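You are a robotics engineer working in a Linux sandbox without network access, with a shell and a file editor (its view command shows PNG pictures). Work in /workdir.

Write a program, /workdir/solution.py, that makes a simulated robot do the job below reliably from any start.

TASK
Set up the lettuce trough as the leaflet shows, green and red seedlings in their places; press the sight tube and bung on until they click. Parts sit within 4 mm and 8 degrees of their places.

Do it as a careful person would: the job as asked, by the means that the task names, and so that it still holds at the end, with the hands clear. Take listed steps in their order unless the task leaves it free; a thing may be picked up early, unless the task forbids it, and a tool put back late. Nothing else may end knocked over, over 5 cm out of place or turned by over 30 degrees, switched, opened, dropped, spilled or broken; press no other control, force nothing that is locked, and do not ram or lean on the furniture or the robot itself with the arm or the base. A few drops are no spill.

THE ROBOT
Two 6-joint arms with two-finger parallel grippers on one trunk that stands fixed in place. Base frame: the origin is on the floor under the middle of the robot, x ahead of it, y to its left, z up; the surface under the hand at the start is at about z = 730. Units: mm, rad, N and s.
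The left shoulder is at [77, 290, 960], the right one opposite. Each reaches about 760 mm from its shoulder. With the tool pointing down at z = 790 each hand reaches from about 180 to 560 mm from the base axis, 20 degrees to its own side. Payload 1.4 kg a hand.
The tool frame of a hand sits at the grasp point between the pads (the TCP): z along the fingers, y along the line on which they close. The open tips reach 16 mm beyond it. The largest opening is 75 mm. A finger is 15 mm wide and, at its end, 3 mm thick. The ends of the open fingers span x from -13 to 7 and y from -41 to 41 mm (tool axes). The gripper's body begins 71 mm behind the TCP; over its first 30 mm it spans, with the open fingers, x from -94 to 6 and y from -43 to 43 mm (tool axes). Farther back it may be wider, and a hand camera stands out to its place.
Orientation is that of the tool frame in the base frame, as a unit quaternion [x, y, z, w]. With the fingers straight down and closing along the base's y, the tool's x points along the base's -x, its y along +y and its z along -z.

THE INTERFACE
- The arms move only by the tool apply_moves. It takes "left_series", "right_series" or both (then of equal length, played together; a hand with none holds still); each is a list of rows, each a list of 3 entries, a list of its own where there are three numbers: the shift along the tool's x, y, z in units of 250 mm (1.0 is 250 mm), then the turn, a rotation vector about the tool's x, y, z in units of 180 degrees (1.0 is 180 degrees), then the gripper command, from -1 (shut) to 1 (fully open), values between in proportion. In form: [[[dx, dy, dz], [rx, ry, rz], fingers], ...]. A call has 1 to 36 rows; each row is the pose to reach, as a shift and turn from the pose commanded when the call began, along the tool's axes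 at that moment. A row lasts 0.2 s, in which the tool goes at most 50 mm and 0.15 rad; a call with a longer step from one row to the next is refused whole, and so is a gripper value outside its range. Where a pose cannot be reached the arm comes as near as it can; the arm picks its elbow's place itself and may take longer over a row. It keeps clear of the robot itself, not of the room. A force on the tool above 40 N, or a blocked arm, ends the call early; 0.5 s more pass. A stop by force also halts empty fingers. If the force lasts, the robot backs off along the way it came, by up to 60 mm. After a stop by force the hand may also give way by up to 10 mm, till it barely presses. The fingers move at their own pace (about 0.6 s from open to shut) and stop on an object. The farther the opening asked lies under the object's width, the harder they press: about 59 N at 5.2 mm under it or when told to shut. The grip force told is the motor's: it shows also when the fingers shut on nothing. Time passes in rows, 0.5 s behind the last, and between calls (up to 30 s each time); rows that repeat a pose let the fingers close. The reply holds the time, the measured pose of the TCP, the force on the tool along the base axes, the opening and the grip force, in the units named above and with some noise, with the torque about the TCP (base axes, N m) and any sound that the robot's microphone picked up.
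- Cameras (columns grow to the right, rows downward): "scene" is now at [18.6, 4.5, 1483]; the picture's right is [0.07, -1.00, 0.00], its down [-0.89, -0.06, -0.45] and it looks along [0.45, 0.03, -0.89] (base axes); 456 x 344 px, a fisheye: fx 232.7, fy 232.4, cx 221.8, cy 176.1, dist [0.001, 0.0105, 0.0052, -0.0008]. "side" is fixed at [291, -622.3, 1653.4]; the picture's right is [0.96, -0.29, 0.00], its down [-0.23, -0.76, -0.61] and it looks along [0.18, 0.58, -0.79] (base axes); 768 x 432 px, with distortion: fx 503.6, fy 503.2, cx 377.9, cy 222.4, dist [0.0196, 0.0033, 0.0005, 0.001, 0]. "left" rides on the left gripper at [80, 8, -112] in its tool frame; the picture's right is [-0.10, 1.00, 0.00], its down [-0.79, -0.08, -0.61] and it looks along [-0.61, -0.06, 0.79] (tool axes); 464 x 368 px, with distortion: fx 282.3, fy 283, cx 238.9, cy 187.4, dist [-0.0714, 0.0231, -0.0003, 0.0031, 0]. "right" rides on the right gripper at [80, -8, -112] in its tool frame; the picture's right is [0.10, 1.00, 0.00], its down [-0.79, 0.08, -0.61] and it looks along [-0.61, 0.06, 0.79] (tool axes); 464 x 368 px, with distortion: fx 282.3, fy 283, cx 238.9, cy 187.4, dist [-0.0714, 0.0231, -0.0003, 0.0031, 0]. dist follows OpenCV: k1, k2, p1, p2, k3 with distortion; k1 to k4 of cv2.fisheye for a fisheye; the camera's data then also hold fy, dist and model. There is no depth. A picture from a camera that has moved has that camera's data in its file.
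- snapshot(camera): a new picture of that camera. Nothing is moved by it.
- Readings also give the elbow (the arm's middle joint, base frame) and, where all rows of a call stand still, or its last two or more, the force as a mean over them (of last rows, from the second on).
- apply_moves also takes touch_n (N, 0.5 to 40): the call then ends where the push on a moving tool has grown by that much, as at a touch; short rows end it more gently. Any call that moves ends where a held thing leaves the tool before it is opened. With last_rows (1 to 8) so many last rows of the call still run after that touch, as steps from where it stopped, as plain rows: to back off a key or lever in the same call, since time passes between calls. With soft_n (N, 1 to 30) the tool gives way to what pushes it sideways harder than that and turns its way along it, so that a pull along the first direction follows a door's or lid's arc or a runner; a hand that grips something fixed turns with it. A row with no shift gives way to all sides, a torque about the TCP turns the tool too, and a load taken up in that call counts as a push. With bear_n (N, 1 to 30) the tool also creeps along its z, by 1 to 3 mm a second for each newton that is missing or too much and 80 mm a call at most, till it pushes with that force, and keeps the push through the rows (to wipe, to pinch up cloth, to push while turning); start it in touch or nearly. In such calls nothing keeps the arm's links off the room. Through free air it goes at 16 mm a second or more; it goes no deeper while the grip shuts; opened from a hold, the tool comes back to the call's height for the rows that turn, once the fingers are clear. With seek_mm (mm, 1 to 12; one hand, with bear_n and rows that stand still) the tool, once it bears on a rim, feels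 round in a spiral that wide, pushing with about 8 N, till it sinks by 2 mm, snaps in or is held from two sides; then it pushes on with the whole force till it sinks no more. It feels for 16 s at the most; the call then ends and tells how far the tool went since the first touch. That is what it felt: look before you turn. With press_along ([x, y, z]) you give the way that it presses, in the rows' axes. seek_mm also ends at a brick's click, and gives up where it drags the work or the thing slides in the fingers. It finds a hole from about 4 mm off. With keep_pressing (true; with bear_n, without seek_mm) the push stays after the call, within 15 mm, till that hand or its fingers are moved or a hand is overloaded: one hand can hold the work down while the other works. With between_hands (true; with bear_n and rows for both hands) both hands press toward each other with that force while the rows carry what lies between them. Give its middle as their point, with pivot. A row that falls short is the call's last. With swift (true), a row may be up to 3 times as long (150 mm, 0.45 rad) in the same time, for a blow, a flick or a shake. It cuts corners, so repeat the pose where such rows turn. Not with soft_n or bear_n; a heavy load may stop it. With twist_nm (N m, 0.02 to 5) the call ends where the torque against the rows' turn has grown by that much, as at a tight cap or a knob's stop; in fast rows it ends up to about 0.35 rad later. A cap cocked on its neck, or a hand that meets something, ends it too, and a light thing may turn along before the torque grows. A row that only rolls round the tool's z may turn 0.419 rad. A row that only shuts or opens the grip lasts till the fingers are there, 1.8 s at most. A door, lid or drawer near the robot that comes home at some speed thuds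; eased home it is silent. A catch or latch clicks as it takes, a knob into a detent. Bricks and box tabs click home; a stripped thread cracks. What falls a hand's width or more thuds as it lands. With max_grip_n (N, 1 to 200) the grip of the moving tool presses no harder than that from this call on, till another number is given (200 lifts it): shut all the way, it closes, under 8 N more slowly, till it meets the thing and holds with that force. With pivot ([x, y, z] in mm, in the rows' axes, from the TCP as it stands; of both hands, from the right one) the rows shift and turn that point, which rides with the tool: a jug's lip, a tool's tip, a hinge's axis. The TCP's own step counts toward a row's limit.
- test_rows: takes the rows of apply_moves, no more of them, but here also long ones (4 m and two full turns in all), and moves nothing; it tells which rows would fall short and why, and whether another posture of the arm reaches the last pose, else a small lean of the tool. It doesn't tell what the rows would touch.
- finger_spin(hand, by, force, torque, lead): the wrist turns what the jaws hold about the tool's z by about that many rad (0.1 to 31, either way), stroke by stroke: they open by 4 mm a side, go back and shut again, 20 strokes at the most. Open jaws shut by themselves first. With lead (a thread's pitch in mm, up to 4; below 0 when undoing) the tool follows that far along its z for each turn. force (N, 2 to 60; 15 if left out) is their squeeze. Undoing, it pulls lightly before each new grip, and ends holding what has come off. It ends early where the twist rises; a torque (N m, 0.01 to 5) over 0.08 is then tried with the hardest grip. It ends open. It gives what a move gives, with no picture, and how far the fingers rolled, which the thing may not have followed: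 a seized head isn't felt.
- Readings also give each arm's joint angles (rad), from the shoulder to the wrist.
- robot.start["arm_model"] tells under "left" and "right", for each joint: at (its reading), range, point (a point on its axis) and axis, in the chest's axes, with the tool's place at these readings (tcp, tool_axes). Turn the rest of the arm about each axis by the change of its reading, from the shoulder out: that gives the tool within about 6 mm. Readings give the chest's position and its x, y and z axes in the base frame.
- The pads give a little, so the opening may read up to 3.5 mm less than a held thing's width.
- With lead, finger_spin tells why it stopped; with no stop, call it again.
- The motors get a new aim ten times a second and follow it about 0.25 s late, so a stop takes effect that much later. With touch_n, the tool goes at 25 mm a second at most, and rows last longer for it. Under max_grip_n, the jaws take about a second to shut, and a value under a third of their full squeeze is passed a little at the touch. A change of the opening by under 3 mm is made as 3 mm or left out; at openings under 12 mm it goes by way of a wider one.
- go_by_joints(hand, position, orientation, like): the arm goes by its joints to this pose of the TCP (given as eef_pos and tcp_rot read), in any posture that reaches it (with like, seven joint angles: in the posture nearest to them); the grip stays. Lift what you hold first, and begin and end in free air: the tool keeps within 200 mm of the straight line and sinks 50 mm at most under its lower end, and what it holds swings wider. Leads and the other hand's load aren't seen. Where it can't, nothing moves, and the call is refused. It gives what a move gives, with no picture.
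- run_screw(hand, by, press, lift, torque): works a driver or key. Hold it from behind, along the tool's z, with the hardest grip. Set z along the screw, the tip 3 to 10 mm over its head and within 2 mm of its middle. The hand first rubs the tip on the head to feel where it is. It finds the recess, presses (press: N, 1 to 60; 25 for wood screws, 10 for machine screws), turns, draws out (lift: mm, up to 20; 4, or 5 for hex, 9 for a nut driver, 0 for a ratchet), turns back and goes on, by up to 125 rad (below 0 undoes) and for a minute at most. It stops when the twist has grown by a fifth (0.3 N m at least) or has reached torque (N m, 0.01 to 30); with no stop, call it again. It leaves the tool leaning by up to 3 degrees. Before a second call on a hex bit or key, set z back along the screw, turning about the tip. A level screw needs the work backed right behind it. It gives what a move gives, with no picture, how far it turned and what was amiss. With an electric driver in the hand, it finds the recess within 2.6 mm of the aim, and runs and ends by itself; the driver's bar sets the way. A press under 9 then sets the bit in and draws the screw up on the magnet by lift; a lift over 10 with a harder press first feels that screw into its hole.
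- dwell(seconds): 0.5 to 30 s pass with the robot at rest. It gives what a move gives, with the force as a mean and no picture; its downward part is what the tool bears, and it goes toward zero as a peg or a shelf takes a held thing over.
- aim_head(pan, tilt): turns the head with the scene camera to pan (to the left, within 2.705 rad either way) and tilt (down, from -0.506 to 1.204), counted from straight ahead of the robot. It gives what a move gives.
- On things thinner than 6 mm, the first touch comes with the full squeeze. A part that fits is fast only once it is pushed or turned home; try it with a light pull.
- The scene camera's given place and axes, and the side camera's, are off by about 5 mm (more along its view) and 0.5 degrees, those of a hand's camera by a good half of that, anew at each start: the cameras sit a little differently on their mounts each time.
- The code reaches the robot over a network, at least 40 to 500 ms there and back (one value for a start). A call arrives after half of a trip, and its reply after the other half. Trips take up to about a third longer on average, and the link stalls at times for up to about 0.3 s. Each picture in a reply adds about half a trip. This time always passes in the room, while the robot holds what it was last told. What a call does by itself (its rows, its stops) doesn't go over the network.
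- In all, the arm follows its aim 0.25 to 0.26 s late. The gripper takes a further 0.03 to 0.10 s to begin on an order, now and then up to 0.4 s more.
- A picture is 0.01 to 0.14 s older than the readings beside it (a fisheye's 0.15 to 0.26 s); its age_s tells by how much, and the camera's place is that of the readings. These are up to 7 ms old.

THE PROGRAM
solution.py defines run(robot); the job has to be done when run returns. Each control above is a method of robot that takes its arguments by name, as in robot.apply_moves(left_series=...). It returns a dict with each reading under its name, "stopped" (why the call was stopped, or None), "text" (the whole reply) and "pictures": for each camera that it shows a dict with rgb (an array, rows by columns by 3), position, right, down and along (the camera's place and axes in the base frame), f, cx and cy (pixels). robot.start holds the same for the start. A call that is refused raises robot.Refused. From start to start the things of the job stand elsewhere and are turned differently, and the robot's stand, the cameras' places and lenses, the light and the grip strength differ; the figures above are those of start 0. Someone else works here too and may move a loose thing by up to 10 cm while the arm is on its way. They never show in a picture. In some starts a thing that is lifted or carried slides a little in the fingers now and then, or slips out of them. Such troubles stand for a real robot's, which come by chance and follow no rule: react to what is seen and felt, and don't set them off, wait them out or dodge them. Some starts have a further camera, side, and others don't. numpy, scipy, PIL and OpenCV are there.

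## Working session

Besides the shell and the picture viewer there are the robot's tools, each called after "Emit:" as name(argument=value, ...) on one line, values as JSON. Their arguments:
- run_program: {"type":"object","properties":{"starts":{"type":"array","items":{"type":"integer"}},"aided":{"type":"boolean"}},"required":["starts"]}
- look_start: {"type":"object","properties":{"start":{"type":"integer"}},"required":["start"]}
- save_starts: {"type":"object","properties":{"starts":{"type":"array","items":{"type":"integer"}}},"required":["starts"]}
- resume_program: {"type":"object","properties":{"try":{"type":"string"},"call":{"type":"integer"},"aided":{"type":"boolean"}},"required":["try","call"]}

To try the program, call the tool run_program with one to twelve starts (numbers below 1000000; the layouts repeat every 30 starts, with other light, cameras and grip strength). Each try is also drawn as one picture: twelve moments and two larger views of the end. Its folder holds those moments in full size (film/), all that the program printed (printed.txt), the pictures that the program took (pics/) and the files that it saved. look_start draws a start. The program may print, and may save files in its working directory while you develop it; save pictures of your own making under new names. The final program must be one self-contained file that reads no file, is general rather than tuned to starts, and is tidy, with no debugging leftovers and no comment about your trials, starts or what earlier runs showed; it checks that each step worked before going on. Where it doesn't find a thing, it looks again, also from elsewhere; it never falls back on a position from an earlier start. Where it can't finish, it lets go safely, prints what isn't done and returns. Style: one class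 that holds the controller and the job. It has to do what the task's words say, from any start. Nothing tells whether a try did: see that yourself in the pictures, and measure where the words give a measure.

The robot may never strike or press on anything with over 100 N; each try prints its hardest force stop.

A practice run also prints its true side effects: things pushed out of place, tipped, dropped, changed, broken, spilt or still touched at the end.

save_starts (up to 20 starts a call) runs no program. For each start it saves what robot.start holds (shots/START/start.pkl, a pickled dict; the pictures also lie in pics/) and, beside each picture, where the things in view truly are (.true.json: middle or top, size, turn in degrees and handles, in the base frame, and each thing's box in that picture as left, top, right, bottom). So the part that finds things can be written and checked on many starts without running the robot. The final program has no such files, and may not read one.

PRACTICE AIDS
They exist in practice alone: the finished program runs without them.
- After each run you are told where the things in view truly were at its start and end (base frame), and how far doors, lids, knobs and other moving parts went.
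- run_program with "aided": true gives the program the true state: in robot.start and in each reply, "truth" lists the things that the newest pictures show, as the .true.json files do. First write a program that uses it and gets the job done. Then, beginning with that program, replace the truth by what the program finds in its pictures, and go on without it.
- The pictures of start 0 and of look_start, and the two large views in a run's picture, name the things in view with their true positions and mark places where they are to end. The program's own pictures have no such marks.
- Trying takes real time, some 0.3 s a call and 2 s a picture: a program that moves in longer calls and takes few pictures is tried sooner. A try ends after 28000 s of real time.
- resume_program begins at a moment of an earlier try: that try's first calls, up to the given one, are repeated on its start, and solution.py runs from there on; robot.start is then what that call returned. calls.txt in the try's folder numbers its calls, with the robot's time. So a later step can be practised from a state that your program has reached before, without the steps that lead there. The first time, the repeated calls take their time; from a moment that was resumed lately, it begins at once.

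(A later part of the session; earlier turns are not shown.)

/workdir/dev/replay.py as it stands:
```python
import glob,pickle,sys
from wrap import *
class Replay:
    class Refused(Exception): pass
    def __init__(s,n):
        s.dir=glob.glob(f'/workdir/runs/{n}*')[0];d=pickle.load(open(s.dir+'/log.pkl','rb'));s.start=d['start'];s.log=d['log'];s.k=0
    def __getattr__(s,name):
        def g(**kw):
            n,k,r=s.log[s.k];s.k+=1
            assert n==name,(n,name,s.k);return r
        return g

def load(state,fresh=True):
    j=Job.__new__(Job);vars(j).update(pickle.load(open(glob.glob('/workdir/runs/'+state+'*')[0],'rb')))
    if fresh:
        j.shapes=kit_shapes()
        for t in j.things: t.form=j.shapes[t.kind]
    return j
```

View /tmp/a.png

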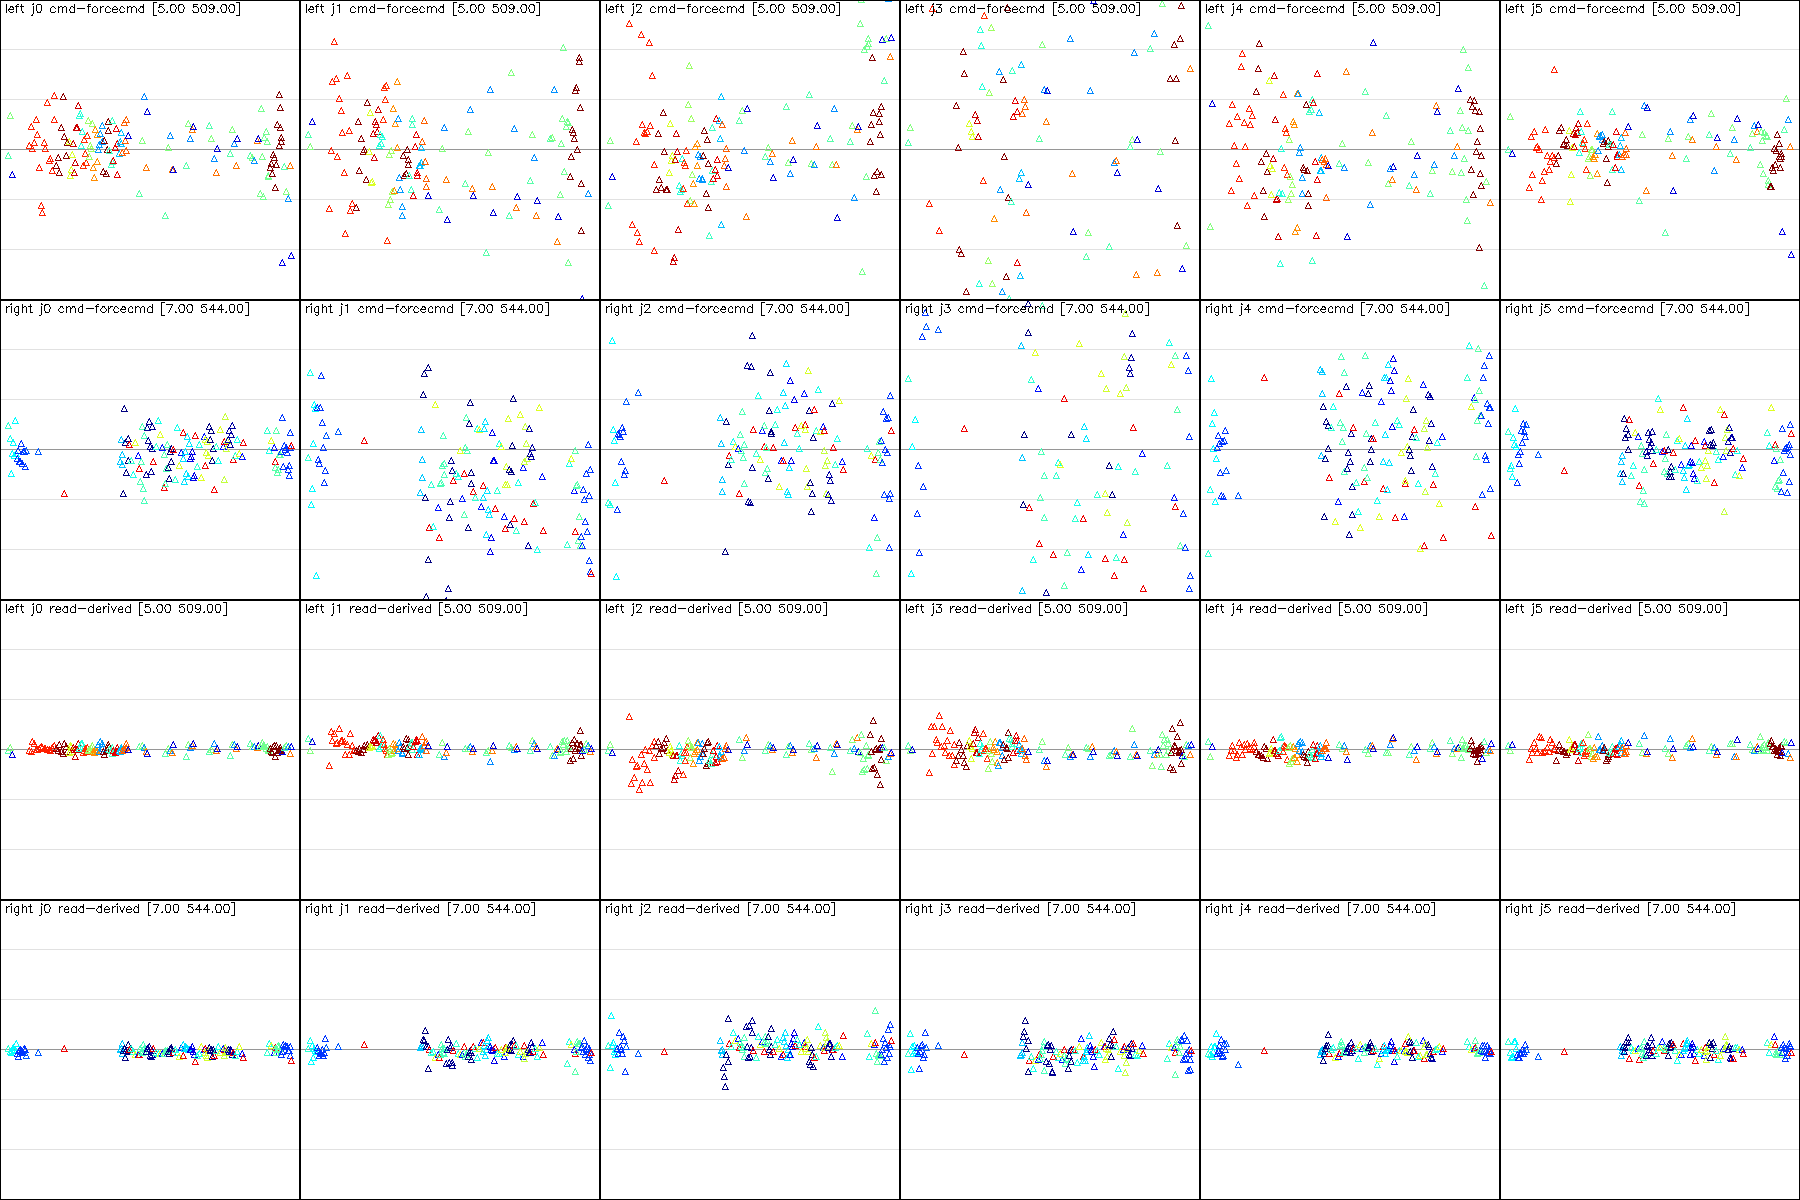

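```bash
cd /workdir/dev; cat > t_lag4.py <<'E'
from replay import *
np.set_printoptions(precision=0,linewidth=220)
run=sys.argv[1];lo,hi=map(int,sys.argv[2:4])
D=pickle.load(open(f'/tmp/lag_{run}.pkl','rb'));R=Replay(run)
for d in D:
    if not lo<=d['n']<=hi or len(d['qs'])<6 or d['side']!=sys.argv[4]: continue
    r=R.log[d['n']-1][2];qr=np.array(r[d['side']+'_joint angles'])[JOINTS];qs=d['qs']
    print('#',d['n'],len(qs)-1,'q',(qr*1000).astype(int).tolist())
    for k in (1,2,3): print('    j%d'%k,'from %4.0f'%((d['q0'][k]-qr[k])*1000),'cmd-q',((qs[:,k]-qr[k])*1000).round().astype(int)[-13:].tolist())
E
python3 t_lag4.py 021_start1 61 84 left; python3 t_lag4.py 021_start1 226 235 right
```

```text
# 61 8 q [492, 1147, 763, 482, 1871, 367]
    j1 from   18 cmd-q [15, -12, -30, -30, 24, 32, 32, 32, 9]
    j2 from   10 cmd-q [-11, -28, -37, -37, -12, 0, 0, 0, -7]
    j3 from  -10 cmd-q [1, 24, 37, 37, 7, -9, -9, -9, -2]
# 64 8 q [489, 1161, 744, 490, 1869, 367]
    j1 from  -18 cmd-q [-5, -36, -43, -43, 15, 23, 23, 23, -2]
    j2 from   27 cmd-q [12, -12, -18, -18, 3, 15, 15, 15, 10]
    j3 from  -15 cmd-q [-9, 20, 28, 28, -2, -18, -18, -18, -11]
# 66 9 q [487, 1162, 754, 473, 1869, 365]
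    j1 from   -1 cmd-q [-3, 3, 3, -24, -28, -28, -28, -28, -28, -5]
    j2 from  -13 cmd-q [0, -18, -18, 0, 11, 11, 11, 11, 11, 4]
    j3 from   19 cmd-q [6, 10, 10, 1, -8, -8, -8, -8, -8, 3]
# 69 8 q [482, 1162, 757, 485, 1866, 365]
    j1 from   -2 cmd-q [-5, -30, -45, -45, 10, 18, 18, 18, -6]
    j2 from    4 cmd-q [1, -28, -29, -29, -3, 9, 9, 9, 2]
    j3 from  -17 cmd-q [-9, 20, 33, 33, -3, -19, -19, -19, -9]
# 72 8 q [482, 1161, 750, 480, 1866, 365]
    j1 from   -1 cmd-q [-5, -30, -46, -46, 5, 13, 13, 13, -8]
    j2 from   10 cmd-q [9, -19, -20, -20, 9, 21, 21, 21, 12]
    j3 from    4 cmd-q [-4, 31, 36, 36, -5, -21, -21, -21, -8]
# 75 8 q [482, 1148, 770, 466, 1866, 365]
    j1 from   14 cmd-q [5, -17, -33, -33, 12, 20, 20, 20, 2]
    j2 from  -20 cmd-q [-8, -20, -17, -17, -5, 7, 7, 7, -5]
    j3 from   15 cmd-q [6, 42, 50, 50, 3, -12, -12, -12, 3]
# 78 8 q [487, 1148, 752, 473, 1866, 365]
    j1 from   -1 cmd-q [1, -23, -34, -34, 13, 21, 21, 21, 1]
    j2 from   22 cmd-q [13, -14, -20, -20, 11, 23, 23, 23, 14]
    j3 from   -9 cmd-q [-4, 28, 42, 42, -1, -16, -16, -16, -3]
# 81 8 q [487, 1159, 749, 490, 1866, 367]
    j1 from  -10 cmd-q [-10, -34, -44, -44, 2, 11, 11, 11, -9]
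    j2 from    3 cmd-q [17, 4, 7, 7, 19, 31, 31, 31, 18]
    j3 from  -16 cmd-q [-20, 15, 26, 26, -19, -35, -35, -35, -20]
# 84 9 q [487, 1248, 826, 319, 1866, 367]
    j1 from  -92 cmd-q [-98, -59, -49, -38, -24, -9, 8, 8, 8, -10]
    j2 from  -70 cmd-q [-59, -47, -24, -4, 11, 24, 33, 33, 33, 17]
    j3 from  167 cmd-q [151, 122, 87, 55, 24, -5, -33, -33, -33, -16]
# 226 26 q [761, 1115, 602, 717, 1602, 35]
    j1 from -765 cmd-q [-583, -487, -385, -281, -175, -71, -23, 12, 12, 39, 39, 39, 15]
    j2 from 1723 cmd-q [1006, 850, 679, 494, 301, 106, 13, -54, -54, -22, -22, -22, -36]
    j3 from -971 cmd-q [-405, -344, -272, -191, -103, -10, 35, 68, 68, -1, -1, -1, 17]
# 228 8 q [763, 1127, 641, 695, 1602, 45]
    j1 from  -14 cmd-q [3, -41, -48, -48, 24, 41, 41, 41, 13]
    j2 from  -35 cmd-q [-75, -29, -19, -19, -53, -61, -61, -61, -48]
    j3 from   19 cmd-q [39, 44, 47, 47, 9, 1, 1, 1, 16]
# 230 8 q [764, 1134, 599, 714, 1606, 49]
    j1 from   -9 cmd-q [6, 39, 47, 47, -21, -29, -29, -29, 1]
    j2 from   47 cmd-q [-6, -28, -70, -70, -10, 19, 19, 19, 3]
    j3 from  -23 cmd-q [-3, 25, 51, 51, 4, -20, -20, -20, -8]
# 232 9 q [766, 1155, 721, 585, 1607, 51]
    j1 from  -25 cmd-q [-20, -47, -50, -51, -52, 10, 12, 12, 12, -18]
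    j2 from -115 cmd-q [-119, -84, -54, -28, -4, 17, 37, 37, 37, 20]
    j3 from  123 cmd-q [121, 90, 63, 38, 13, -10, -32, -32, -32, -19]
# 235 9 q [764, 1098, 583, 777, 1606, 49]
    j1 from   65 cmd-q [39, 35, 34, 98, 1, 70, -23, -23, -23, 7]
    j2 from  121 cmd-q [158, 67, 28, -19, 46, -46, 10, 10, 10, -6]
    j3 from -183 cmd-q [-211, -131, -91, -47, -42, 7, 17, 17, 17, 4]
```

```bash
cd /workdir; ls; ls dev dev/src; wc -l dev/src/*.py; cat solution.py; cat dev/ed.py
```

```text
dev
pics
runs
shots
solution.py
start0
dev:
__pycache__
armfit.py
ba.py
ba1.pkl
build.py
cam.py
col.py
ed.py
fing.py
fing2.py
kin.py
mont.py
ov.py
pl.sh
plot.py
replay.py
rig.py
sol.py
src
stiff.py
stub.py
t_hand.py
t_head.py
t_lag.py
t_lag2.py
t_lag3.py
t_lag4.py
t_lid.py
t_res.py
t_survey.py
t_tub.py
t_x.py
vis0.py
wrap.py

dev/src:
00_head.py
10_geom.py
20_filter.py
30_vision.py
35_look.py
40_move.py
50_job.py
   63 dev/src/00_head.py
  300 dev/src/10_geom.py
  122 dev/src/20_filter.py
  223 dev/src/30_vision.py
  118 dev/src/35_look.py
  161 dev/src/40_move.py
  238 dev/src/50_job.py
 1225 total
import sys
sys.path.insert(0,'/workdir/dev')
from wrap import *
def run(robot): launch(robot,lambda j:j.run())
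import glob
def sub(a,b,count=1):
    fs=[f for f in glob.glob('/workdir/dev/src/*.py') if a in open(f).read()]
    assert len(fs)==1,(len(fs),a[:80])
    s=open(fs[0]).read();assert count is None or s.count(a)==count,(s.count(a),a[:80])
    open(fs[0],'w').write(s.replace(a,b))
def method(name,text):
    """replace a whole method (or add after the marker)"""
    import re
    for f in glob.glob('/workdir/dev/src/*.py'):
        s=open(f).read();m=re.search(r'^    def %s\(.*?(?=^    def |^    # ----|^def |\Z)'%name,s,re.S|re.M)
        if m: open(f,'w').write(s[:m.start()]+(text.strip('\n')+'\n\n' if text else '')+s[m.end():]);return
    raise KeyError(name)
def build():
    src=''.join(open(f).read() for f in sorted(glob.glob('/workdir/dev/src/*.py')))
    open('/workdir/dev/sol.py','w').write(src);compile(src,'sol','exec')
```

```bash
cd /workdir/dev/src; cat 00_head.py 10_geom.py
```

```text
"""Sets up the lettuce trough: float, lid, net cups, seedlings, bung and sight tube.

One Kalman filter holds the places of all things together with the errors of both arms and of the
cameras. Every picture corrects it by matching the outlines of the parts. Units: mm, rad, N.
"""
from types import SimpleNamespace as Record

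import cv2
import numpy as np
from scipy.spatial import ConvexHull
from scipy.spatial.transform import Rotation

# The robot. Lists run over the six joints that turn, from the shoulder to the wrist.
TABLE_HEIGHT = 730.0
JOINTS = [0, 1, 3, 4, 5, 6]
STIFFNESS = np.array([80.0, 80.0, 80.0, 10.0, 10.0, 10.0]) * 1000   # N mm per rad
FRICTION = np.array([6.0, 19.0, 13.0, 13.0, 9.0, 9.0]) / 1000       # first guess of a moving joint's lag
RUN_UP = np.array([8.0, 16.0, 14.0, 16.0, 12.0, 12.0]) / 1000       # shortest stroke that ends cleanly
MID_POSTURE = np.array([0.0, 0.8, 1.3, 0.5, 1.57, 0.0])
STRAIGHTEST_ELBOW = 0.55
TURNS = np.radians([0, 12, -12, 24, -24, 36, -36, 50, -50])   # of a hand, away from its arm's line
WIDEST = 75.0
FINGERTIP = np.array([6.0, 0.0, 15.0])
# Cuts through a finger: z, x of its far edge and its thickness. Its near edge is at x = 7.
FINGER = np.array([[15, -3.5, 2.8], [5, -13, 4.5], [-13, -25, 7.3], [-38, -42, 18], [-54, -44, 25], [-64, -44, 25]])
# The fingers' outlines as the right hand's camera sees them, y counted from the pad.
FINGER_OUTLINES = {
    1: [[7.4, 24.3, -63.5], [6.2, 25.5, -54.6], [6.8, 7.4, -12.9], [6.6, 2.8, 14.1], [6.2, 0.2, 14.5],
        [-3.4, 0, 14], [-12.9, 0, 5], [-28.2, 0, -17.1], [-42.3, 0, -38.5]],
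    -1: [[-38.1, 0, -36], [-27.7, 0, -17.4], [-13.9, 0, 5.2], [-3.5, 0, 14.8], [6.4, 0, 14.4],
         [6.4, -2.6, 14.2], [7.1, -7.1, -13.5], [7, -22.2, -49.6], [7, -22.9, -54.4], [5.9, -23.7, -71]]}

# The kit. The frame of a part lies in the middle of its foot; trough and lid have the fittings at -y.
RIM_HEIGHT, LID_SEAT, FLOOR_HEIGHT, RING_HEIGHT = 66.5, 61.5, 4.0, 14.5
PLATE_BOTTOM, PLATE_TOP, SPIGOT_TOP = 6.0, 10.0, 17.0
CUP_SHOULDER, CUP_FLOOR, CUP_TOP = 33.0, 2.0, 44.0
BUNG_SHOULDER, TUBE_SEAT = 7.5, 11.0
CUP_HOLES = [(x, y) for x in (44.0, -44.0) for y in (108.0, 30.0, -48.0)]
FILL_HOLE, SPIGOT = (-30.0, -118.0), (30.0, -118.0)
PLANTING = ["red", "green", "red", "green", "red", "green"]   # the leaflet's view from above, as CUP_HOLES
# Taking: the fingertips hover, then go to the height bite, where the part has that width.
# Placing: with its foot at entry above the seat a part meets its opening; at release it is let go.
FIELDS = "count height radius weight hover bite width grip entry release tolerance".split()
PARTS = {kind: Record(**dict(zip(FIELDS, values))) for kind, values in {
    "float": (1, 88, 13, 0.1, 45, 62, 6, 40, 10.5, 0, 1.2),
    "lid": (1, 33, 82, 2.6, 62, 14, 70, 200, 27, 0, 1.5),
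    "cup": (6, 44, 25, 0.1, 35, 28, 50, 10, 33, 7, 2.5),
    "seedling": (6, 77, 16, 0.1, 58, 33, 32, 6, 42, 12, 2.5),
    "bung": (1, 20, 18, 0.1, 35, 10.5, 36, 200, 7.5, 0, 1.0),
    "tube": (1, 45, 13, 0.1, 40, 22, 25, 45, 7, 0, 1.0)}.items()}
PRESSES = [(6, 12), (17,), (21,), (25, 29, 33, 33)]   # N, row by row; each group is followed by listening

# Colours as (brightness, red - green, blue - green) of log values, relative to the mat.
WHITE, BLACK, SOIL = (0.35, 0.16, -0.05), (-1.2, 0.09, 0.02), (-1.15, 0.38, -0.31)
ORANGE, BLUE, SCARLET = (-0.15, 0.58, -0.9), (-0.18, -0.28, 0.5), (-0.64, 1.0, -0.08)
SLATE = (-0.55, 0.02, 0.12)
LEAVES = {"red": (-1.2, 0.7, -0.08), "green": (-0.9, -0.22, -0.8)}
# Mixes of red, green and blue in which a part stands out from what lies behind it.
LIGHTER, DARKER = (0.34, 0.33, 0.33), (-0.34, -0.33, -0.33)
REDDER, BLUER, YELLOWER = (1.0, -0.5, -0.5), (-0.7, -0.3, 1.0), (0.7, 0.0, -0.7)
BROWNER, GREYER, COOLER = (0.2, -0.5, -0.7), (-0.5, -0.7, 0.2), (-1.5, 0.6, 0.9)


def rot(vector):
    return cv2.Rodrigues(np.asarray(vector, float))[0]


def rotvec(matrix):
    return Rotation.from_matrix(matrix).as_rotvec()


def pose(position=(0, 0, 0), axes=np.eye(3)):
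    place = np.eye(4)
    place[:3, :3], place[:3, 3] = axes, position
    return place


def nudge(step):
    return pose(step[:3], rot(step[3:]))


def inverse(place):
    return pose(-place[:3, :3].T @ place[:3, 3], place[:3, :3].T)


def carry(place, points):
    return np.asarray(points) @ place[:3, :3].T + place[:3, 3]


def raised(place, height):
    return pose([0, 0, height]) @ place


def between(start, end, share):
    turn = rotvec(start[:3, :3].T @ end[:3, :3])
    return pose(start[:3, 3] + share * (end[:3, 3] - start[:3, 3]), start[:3, :3] @ rot(share * turn))


def apart(start, end):
    """Distance and angle between two poses."""
    return np.linalg.norm(end[:3, 3] - start[:3, 3]), np.linalg.norm(rotvec(start[:3, :3].T @ end[:3, :3]))


def lean(place):
    return np.arccos(np.clip(place[2, 2], -1, 1))


def heading(place):
    return np.arctan2(-place[0, 1], place[1, 1])


def hand_axes(yaw, tilt):
    """Tool axes with a level closing line and the fingers leaning ahead by tilt."""
    return rot([0, 0, yaw]) @ rot([0, -tilt, 0]) @ np.diag([-1.0, 1.0, -1.0])


def twists(place):
    """Turns a small step in a frame's own axes into a motion (v, w) that moves a point X by v + w x X."""
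    axes = place[:3, :3]
    return np.block([[axes, np.cross(place[:3, 3], axes.T).T], [np.zeros((3, 3)), axes]])


def unit(vectors):
    return vectors / (np.linalg.norm(vectors, axis=-1, keepdims=True) + 1e-12)


def forward(arm, joints):
    """The tool's pose at these joint angles, with a point on each joint's axis and that axis."""
    link, points, axes = np.eye(4), [], []
    for point, axis, angle in zip(arm.points, arm.axes, joints - arm.at):
        points.append(carry(link, point))
        axes.append(link[:3, :3] @ axis)
        turn = rot(axis * angle)
        link = link @ pose(point - turn @ point, turn)
    return link @ arm.home, np.array(points), np.array(axes)


def backward(arm, goal, joints):
    """Joint angles near the given ones that put the tool at goal, and by how far they miss it."""
    for _ in range(30):
        tool, points, axes = forward(arm, joints)
        error = np.r_[goal[:3, 3] - tool[:3, 3], 200 * rotvec(goal[:3, :3] @ tool[:3, :3].T)]
        if np.abs(error).max() < 0.02:
            break
        slope = np.c_[np.cross(axes, tool[:3, 3] - points), 200 * axes].T
        step = np.linalg.solve(slope.T @ slope + 20 * np.eye(6), slope.T @ error)
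        joints = np.clip(joints + step * min(1, 0.3 / np.abs(step).max()), arm.lowest, arm.highest)
    return joints, np.linalg.norm(error)


def weight_torques(arm, joints):
    """Rough torque of the arm's own weight on each joint, in N m."""
    tool, points, axes = forward(arm, joints)
    middles = np.vstack([points[0], (points[1:4] + points[2:5]) / 2, points[5], points[5] + 50 * tool[:3, 2]])
    weights = np.outer([0, 1.5, 1.0, 0.45, 0.4, 0.6], [0, 0, -9.81e-3])
    return np.array([axes[j] @ np.cross(middles[j:] - points[j], weights[j:]).sum(0) for j in range(6)])


def circle(radius, z, centre=(0, 0), corners=24):
    angles = np.arange(corners) * 2 * np.pi / corners
    radius *= 1 + (np.pi / corners) ** 2 / 3
    return np.c_[centre[0] + radius * np.cos(angles), centre[1] + radius * np.sin(angles), np.full(corners, z)]


def lathe(*profile, centre=(0, 0), corners=24):
    return np.vstack([circle(radius, z, centre, corners) for radius, z in profile])


def lattice(xs, ys, zs):
    return np.array([[x, y, z] for x in xs for y in ys for z in zs], float)


def rectangle(x, y, z):
    return np.array([[x, y, z], [x, -y, z], [-x, -y, z], [-x, y, z]], float)


def solid(points, cue=None, colour=None, hollow=False):
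    """A convex piece. With a cue its outline is looked for; a hollow one neither hides nor blocks."""
    hull = ConvexHull(points)
    faces, corner = np.nonzero(hull.neighbors > np.arange(len(hull.simplices))[:, None])
    centre = points.mean(0)
    return Record(points=points, cue=cue, colour=colour, hollow=hollow, centre=centre, faces=hull.equations,
                  radius=np.linalg.norm(points - centre, axis=1).max(),
                  planes=np.unique(hull.equations.round(3), axis=0),
                  sides=np.c_[faces, hull.neighbors[faces, corner]],
                  starts=points[hull.simplices[faces, (corner + 1) % 3]],
                  ends=points[hull.simplices[faces, (corner + 2) % 3]])


def rim(points, cue, wall=0.0, wall_weight=0.3):
    """A level edge that runs with the material on its right, above a wall of that height."""
    return Record(starts=points, ends=np.roll(points, -1, 0), cue=cue, wall=wall, wall_weight=wall_weight)


def shape(solids=(), rims=(), lines=(), slack=0.25):
    """Slack is how far the real outline may lie from this one."""
    return Record(solids=solids, rims=rims, lines=lines, slack=slack)


def kit_shapes():
    plate = PLATE_TOP - PLATE_BOTTOM
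    holes = [circle(22.3, PLATE_TOP, hole) for hole in CUP_HOLES] + [circle(14, PLATE_TOP, FILL_HOLE)]
    tub = np.vstack([rectangle(x - inset, y - inset, z) for x, y in ((79.5, 144.5), (74.5, 149.5))
                     for inset, z in ((2.5, 0), (0, 2.5), (0, RIM_HEIGHT))])
    walls = [lattice((k * 77, k * 80), (-146, 146), (0, RIM_HEIGHT)) for k in (-1, 1)]
    walls += [lattice((-76, 76), (k * 147, k * 150), (0, RIM_HEIGHT)) for k in (-1, 1)]
    return {
        "mat": shape(rims=[rim(rectangle(169.5, 429, 0), COOLER, 2, 0.3)], slack=1.0),
        "trough": shape([solid(tub, GREYER, SLATE, hollow=True), *map(solid, walls),
                         solid(lathe((18, FLOOR_HEIGHT), (18, RING_HEIGHT), centre=SPIGOT), LIGHTER, hollow=True)],
                        [rim(circle(14, RING_HEIGHT, SPIGOT), LIGHTER, 0, 0)], slack=0.35),
        "lid": shape([solid(lattice((-82, 82), (-152, 152), (PLATE_BOTTOM, PLATE_TOP))),
                      solid(lattice((-5, 5), (-35, 35), (PLATE_TOP, 33))),
                      solid(lathe((9, PLATE_TOP), (9, SPIGOT_TOP), centre=SPIGOT, corners=12))],
                     [rim(edge, LIGHTER, plate) for edge in holes + [rectangle(82, 152, PLATE_TOP)]]
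                     + [rim(circle(5.6, SPIGOT_TOP, SPIGOT), LIGHTER, 0, 0.5)]),
        "float": shape([solid(lathe((11.9, 0), (12.9, 1), (12.9, 29), (10.9, 31)), LIGHTER, WHITE),
                        solid(lathe((2.9, 31), (2.9, 83.5), (0.8, 87.5), corners=12), REDDER, SCARLET)]),
        "cup": shape([solid(lathe((25.1, CUP_SHOULDER), (25.1, CUP_TOP - 1), (24.1, CUP_TOP)), DARKER, BLACK),
                      solid(lathe((16.8, 0), (21, CUP_SHOULDER)), DARKER, BLACK)]),
        "seedling": shape([solid(lathe((13.3, 0), (16, 40), (15.7, 47.5)), BROWNER, SOIL),
                           solid(lathe((5, 49), (15, 58), (15, 68), (5, 77), corners=8))], slack=0.4),
        "bung": shape([solid(lathe((18.1, BUNG_SHOULDER), (18.1, 18), (16.1, 20)), YELLOWER, ORANGE),
                       solid(lathe((13, 0), (13, BUNG_SHOULDER)))]),
        "tube": shape([solid(lathe((12, 40), (12, 43), (10.2, 45)), BLUER, BLUE),
                       solid(lathe((12.2, 0), (12.2, 5)), BLUER), solid(lathe((11.4, 5), (11.4, 40)))]),
    }


def finger_points(sign):
    return np.array([[x, sign * y, z] for z, far, thick in FINGER for x in (7, far) for y in (0, thick)])


def hand_cloud(opening):
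    """Balls (x, y, z, radius) over a hand's surface; the fingertips, which work close to things, count less."""
    balls = []
    for z in (15, 5, -5, -15, -27, -40, -54):
        far, thick = (np.interp(-z, -FINGER[:, 0], FINGER[:, k]) for k in (1, 2))
        sides = [sign * (opening / 2 + y) for sign in (1, -1) for y in (0, thick)]
        balls += [[*point, -6 if z > 0 else 0] for point in lattice(np.linspace(7, far, 3), sides, [z])]
    balls += [[*point, 0] for point in lattice((7, -25, -60, -94), np.linspace(-62, 62, 9), (-64, -82, -100))]
    balls += [[-44, 0, z, 40] for z in (-120, -160, -200)] + [[x, 0, -119, 9] for x in range(0, 80, 12)]
    return np.array(balls + [[86, y, -120, 17] for y in (-7, 7)], float)


def outline(form, eye, gap):
    """Points on a shape's outline as seen from eye, about gap (rad) apart, or None if it shows none."""
    pieces = [(line[:-1], line[1:], DARKER, 1.0, -1) for line in form.lines]
    for index, piece in enumerate(form.solids):
        if piece.cue is not None:
            front = piece.faces @ np.r_[eye, 1] > 0
            border = front[piece.sides[:, 0]] != front[piece.sides[:, 1]]
            starts, ends = piece.starts[border], piece.ends[border]
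            flip = (np.cross(starts - eye, ends - eye) @ (piece.centre - eye) < 0)[:, None]
            pieces.append((np.where(flip, ends, starts), np.where(flip, starts, ends), piece.cue, 1.0, index))
    for edge in form.rims:
        if eye[2] > edge.starts[0, 2] + 5:
            outward = unit(np.cross([0, 0, 1], edge.ends - edge.starts))
            walled = (outward * unit(eye - edge.starts)).sum(1) > 0.1
            # Close by, the foot of the wall shows as an edge of its own; from afar it blurs with the top.
            close = edge.wall > 0.8 * gap * np.linalg.norm(eye - edge.starts, axis=1).min()
            drop = [0, 0, edge.wall if close else edge.wall / 2]
            pieces.append((edge.starts[~walled], edge.ends[~walled], edge.cue, 1.0, -1))
            pieces.append((edge.starts[walled] - drop, edge.ends[walled] - drop, edge.cue, edge.wall_weight, -1))
    columns = []
    for starts, ends, cue, weight, index in pieces:
        if len(starts) and weight:
            lengths = np.linalg.norm(unit(starts - eye) - unit(ends - eye), axis=1) + 1e-9
            count = max(4, int(lengths.sum() / gap))
            along = np.interp((np.arange(count) + 0.5) / count * lengths.sum(), np.r_[0, lengths.cumsum()],
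                              np.arange(len(lengths) + 1))
            k = along.astype(int)
            columns.append((starts[k] + (along - k)[:, None] * (ends - starts)[k], unit(ends - starts)[k],
                            np.tile(cue, (count, 1)), np.full(count, weight), np.full(count, index)))
    if not columns:
        return None
    return Record(**dict(zip(("points", "tangents", "cues", "weights", "pieces"), map(np.concatenate, zip(*columns)))))


def subset(edges, keep):
    return Record(**{name: column[keep] for name, column in vars(edges).items()})


def crossed(piece, eye, points, grow, beyond):
    """Which rays from the eye enter a solid, grown by a margin, before they are that far beyond their point."""
    lengths = np.linalg.norm(points - eye, axis=1)
    rays = (points - eye) / lengths[:, None]
    offset = piece.centre - eye
    hit = offset @ offset - (rays @ offset) ** 2 < (piece.radius + grow) ** 2
    if hit.any():
        slopes = rays[hit] @ piece.planes[:, :3].T
        steps = (grow - piece.planes @ np.r_[eye, 1]) / np.where(slopes == 0, 1e-12, slopes)
        enter, leave = np.where(slopes < 0, steps, 0).max(1), np.where(slopes >= 0, steps, 1e9).min(1)
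        hit[hit] = (enter < leave) & (enter < lengths[hit] + beyond)
    return hit


def project(picture, points):
    """Pixels of points given in the camera's axes."""
    depth = np.maximum(points[..., 2], 1.0)
    x, y, d = points[..., 0] / depth, points[..., 1] / depth, picture["dist"]
    r2 = x * x + y * y
    if picture["model"] == "fisheye":
        radius = np.sqrt(r2) + 1e-12
        angle = np.arctan(radius)
        scale = angle * np.polyval([*d[::-1], 1], angle ** 2) / radius
        u, v = x * scale, y * scale
    else:
        scale = 1 + r2 * (d[0] + r2 * (d[1] + r2 * d[4]))
        u = x * scale + 2 * d[2] * x * y + d[3] * (r2 + 2 * x * x)
        v = y * scale + d[2] * (r2 + 2 * y * y) + 2 * d[3] * x * y
    return np.stack([picture["f"] * u + picture["cx"], picture["fy"] * v + picture["cy"]], -1)


def framed(picture, points, border=4):
    pixels = project(picture, points)
    size = np.array(picture["rgb"].shape[1::-1])
    inside = ((pixels > border) & (pixels < size - 1 - border)).all(-1)
    return inside & (points[..., 2] > 25) & (np.hypot(points[..., 0], points[..., 1]) < 1.5 * points[..., 2])


def given_pose(picture):
    axes = np.array([picture["right"], picture["down"], picture["along"]]).T
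    return pose(picture["position"], Rotation.from_matrix(axes).as_matrix())


def sample(image, pixels):
    grid = np.atleast_2d(pixels[..., 0]).astype(np.float32), np.atleast_2d(pixels[..., 1]).astype(np.float32)
    return cv2.remap(image, *grid, cv2.INTER_LINEAR, borderMode=cv2.BORDER_REPLICATE).reshape(*pixels.shape[:-1], -1)


def tone(logs):
    return np.stack([logs.mean(-1), logs[..., 0] - logs[..., 1], logs[..., 2] - logs[..., 1]], -1)


def likeness(tones, colour):
    spread = np.array([0.3, 0.12, 0.15]) + 0.3 * np.abs(colour)
    return np.exp(-0.5 * (((tones - colour) / spread) ** 2).sum(-1))


def contrast(view, pixels, normals, cues, half=1.5):
    """How well the picture shows an edge at these pixels, from -0.3 to 1."""
    step = sample(view.logs, pixels - half * normals) - sample(view.logs, pixels + half * normals)
    return np.clip((step * cues).sum(-1) / 0.25, -0.3, 1)


def find_edges(view, pixels, normals, cues, reach):
    """The offset of the best edge along each normal, within its reach, and that edge's strength."""
    steps = np.arange(-reach.max() - 1.5, reach.max() + 1.6, 0.5)
    line = pixels[:, None] + steps[:, None] * normals[:, None]
    across = (normals[:, ::-1] * [-1, 1])[:, None]
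    profile = sum(sample(view.image, line + k * across) for k in (-1, 0, 1)) / 3
    value = (profile * cues[:, None]).sum(2)
    slope = (value[:, :-4] - value[:, 4:] + value[:, 1:-3] - value[:, 3:-1]) / 2
    strength, steps = slope / (profile.mean(2)[:, 2:-2] + 20), steps[2:-2]
    score = (np.minimum(strength, 0.25) + 0.3 * strength) * np.exp(-0.5 * (steps / reach[:, None]) ** 2)
    peak = (slope[:, 1:-1] >= slope[:, :-2]) & (slope[:, 1:-1] > slope[:, 2:]) & (abs(steps[1:-1]) <= reach[:, None])
    best, rows = np.where(peak, score[:, 1:-1], -1).argmax(1) + 1, np.arange(len(pixels))
    before, top, after = (slope[rows, best + k] for k in (-1, 0, 1))
    offset = steps[best] + 0.5 * np.clip(0.5 * (before - after) / np.minimum(before - 2 * top + after, -1e-6), -1, 1)
    return offset, np.where(peak[rows, best - 1], strength[rows, best], 0)
```

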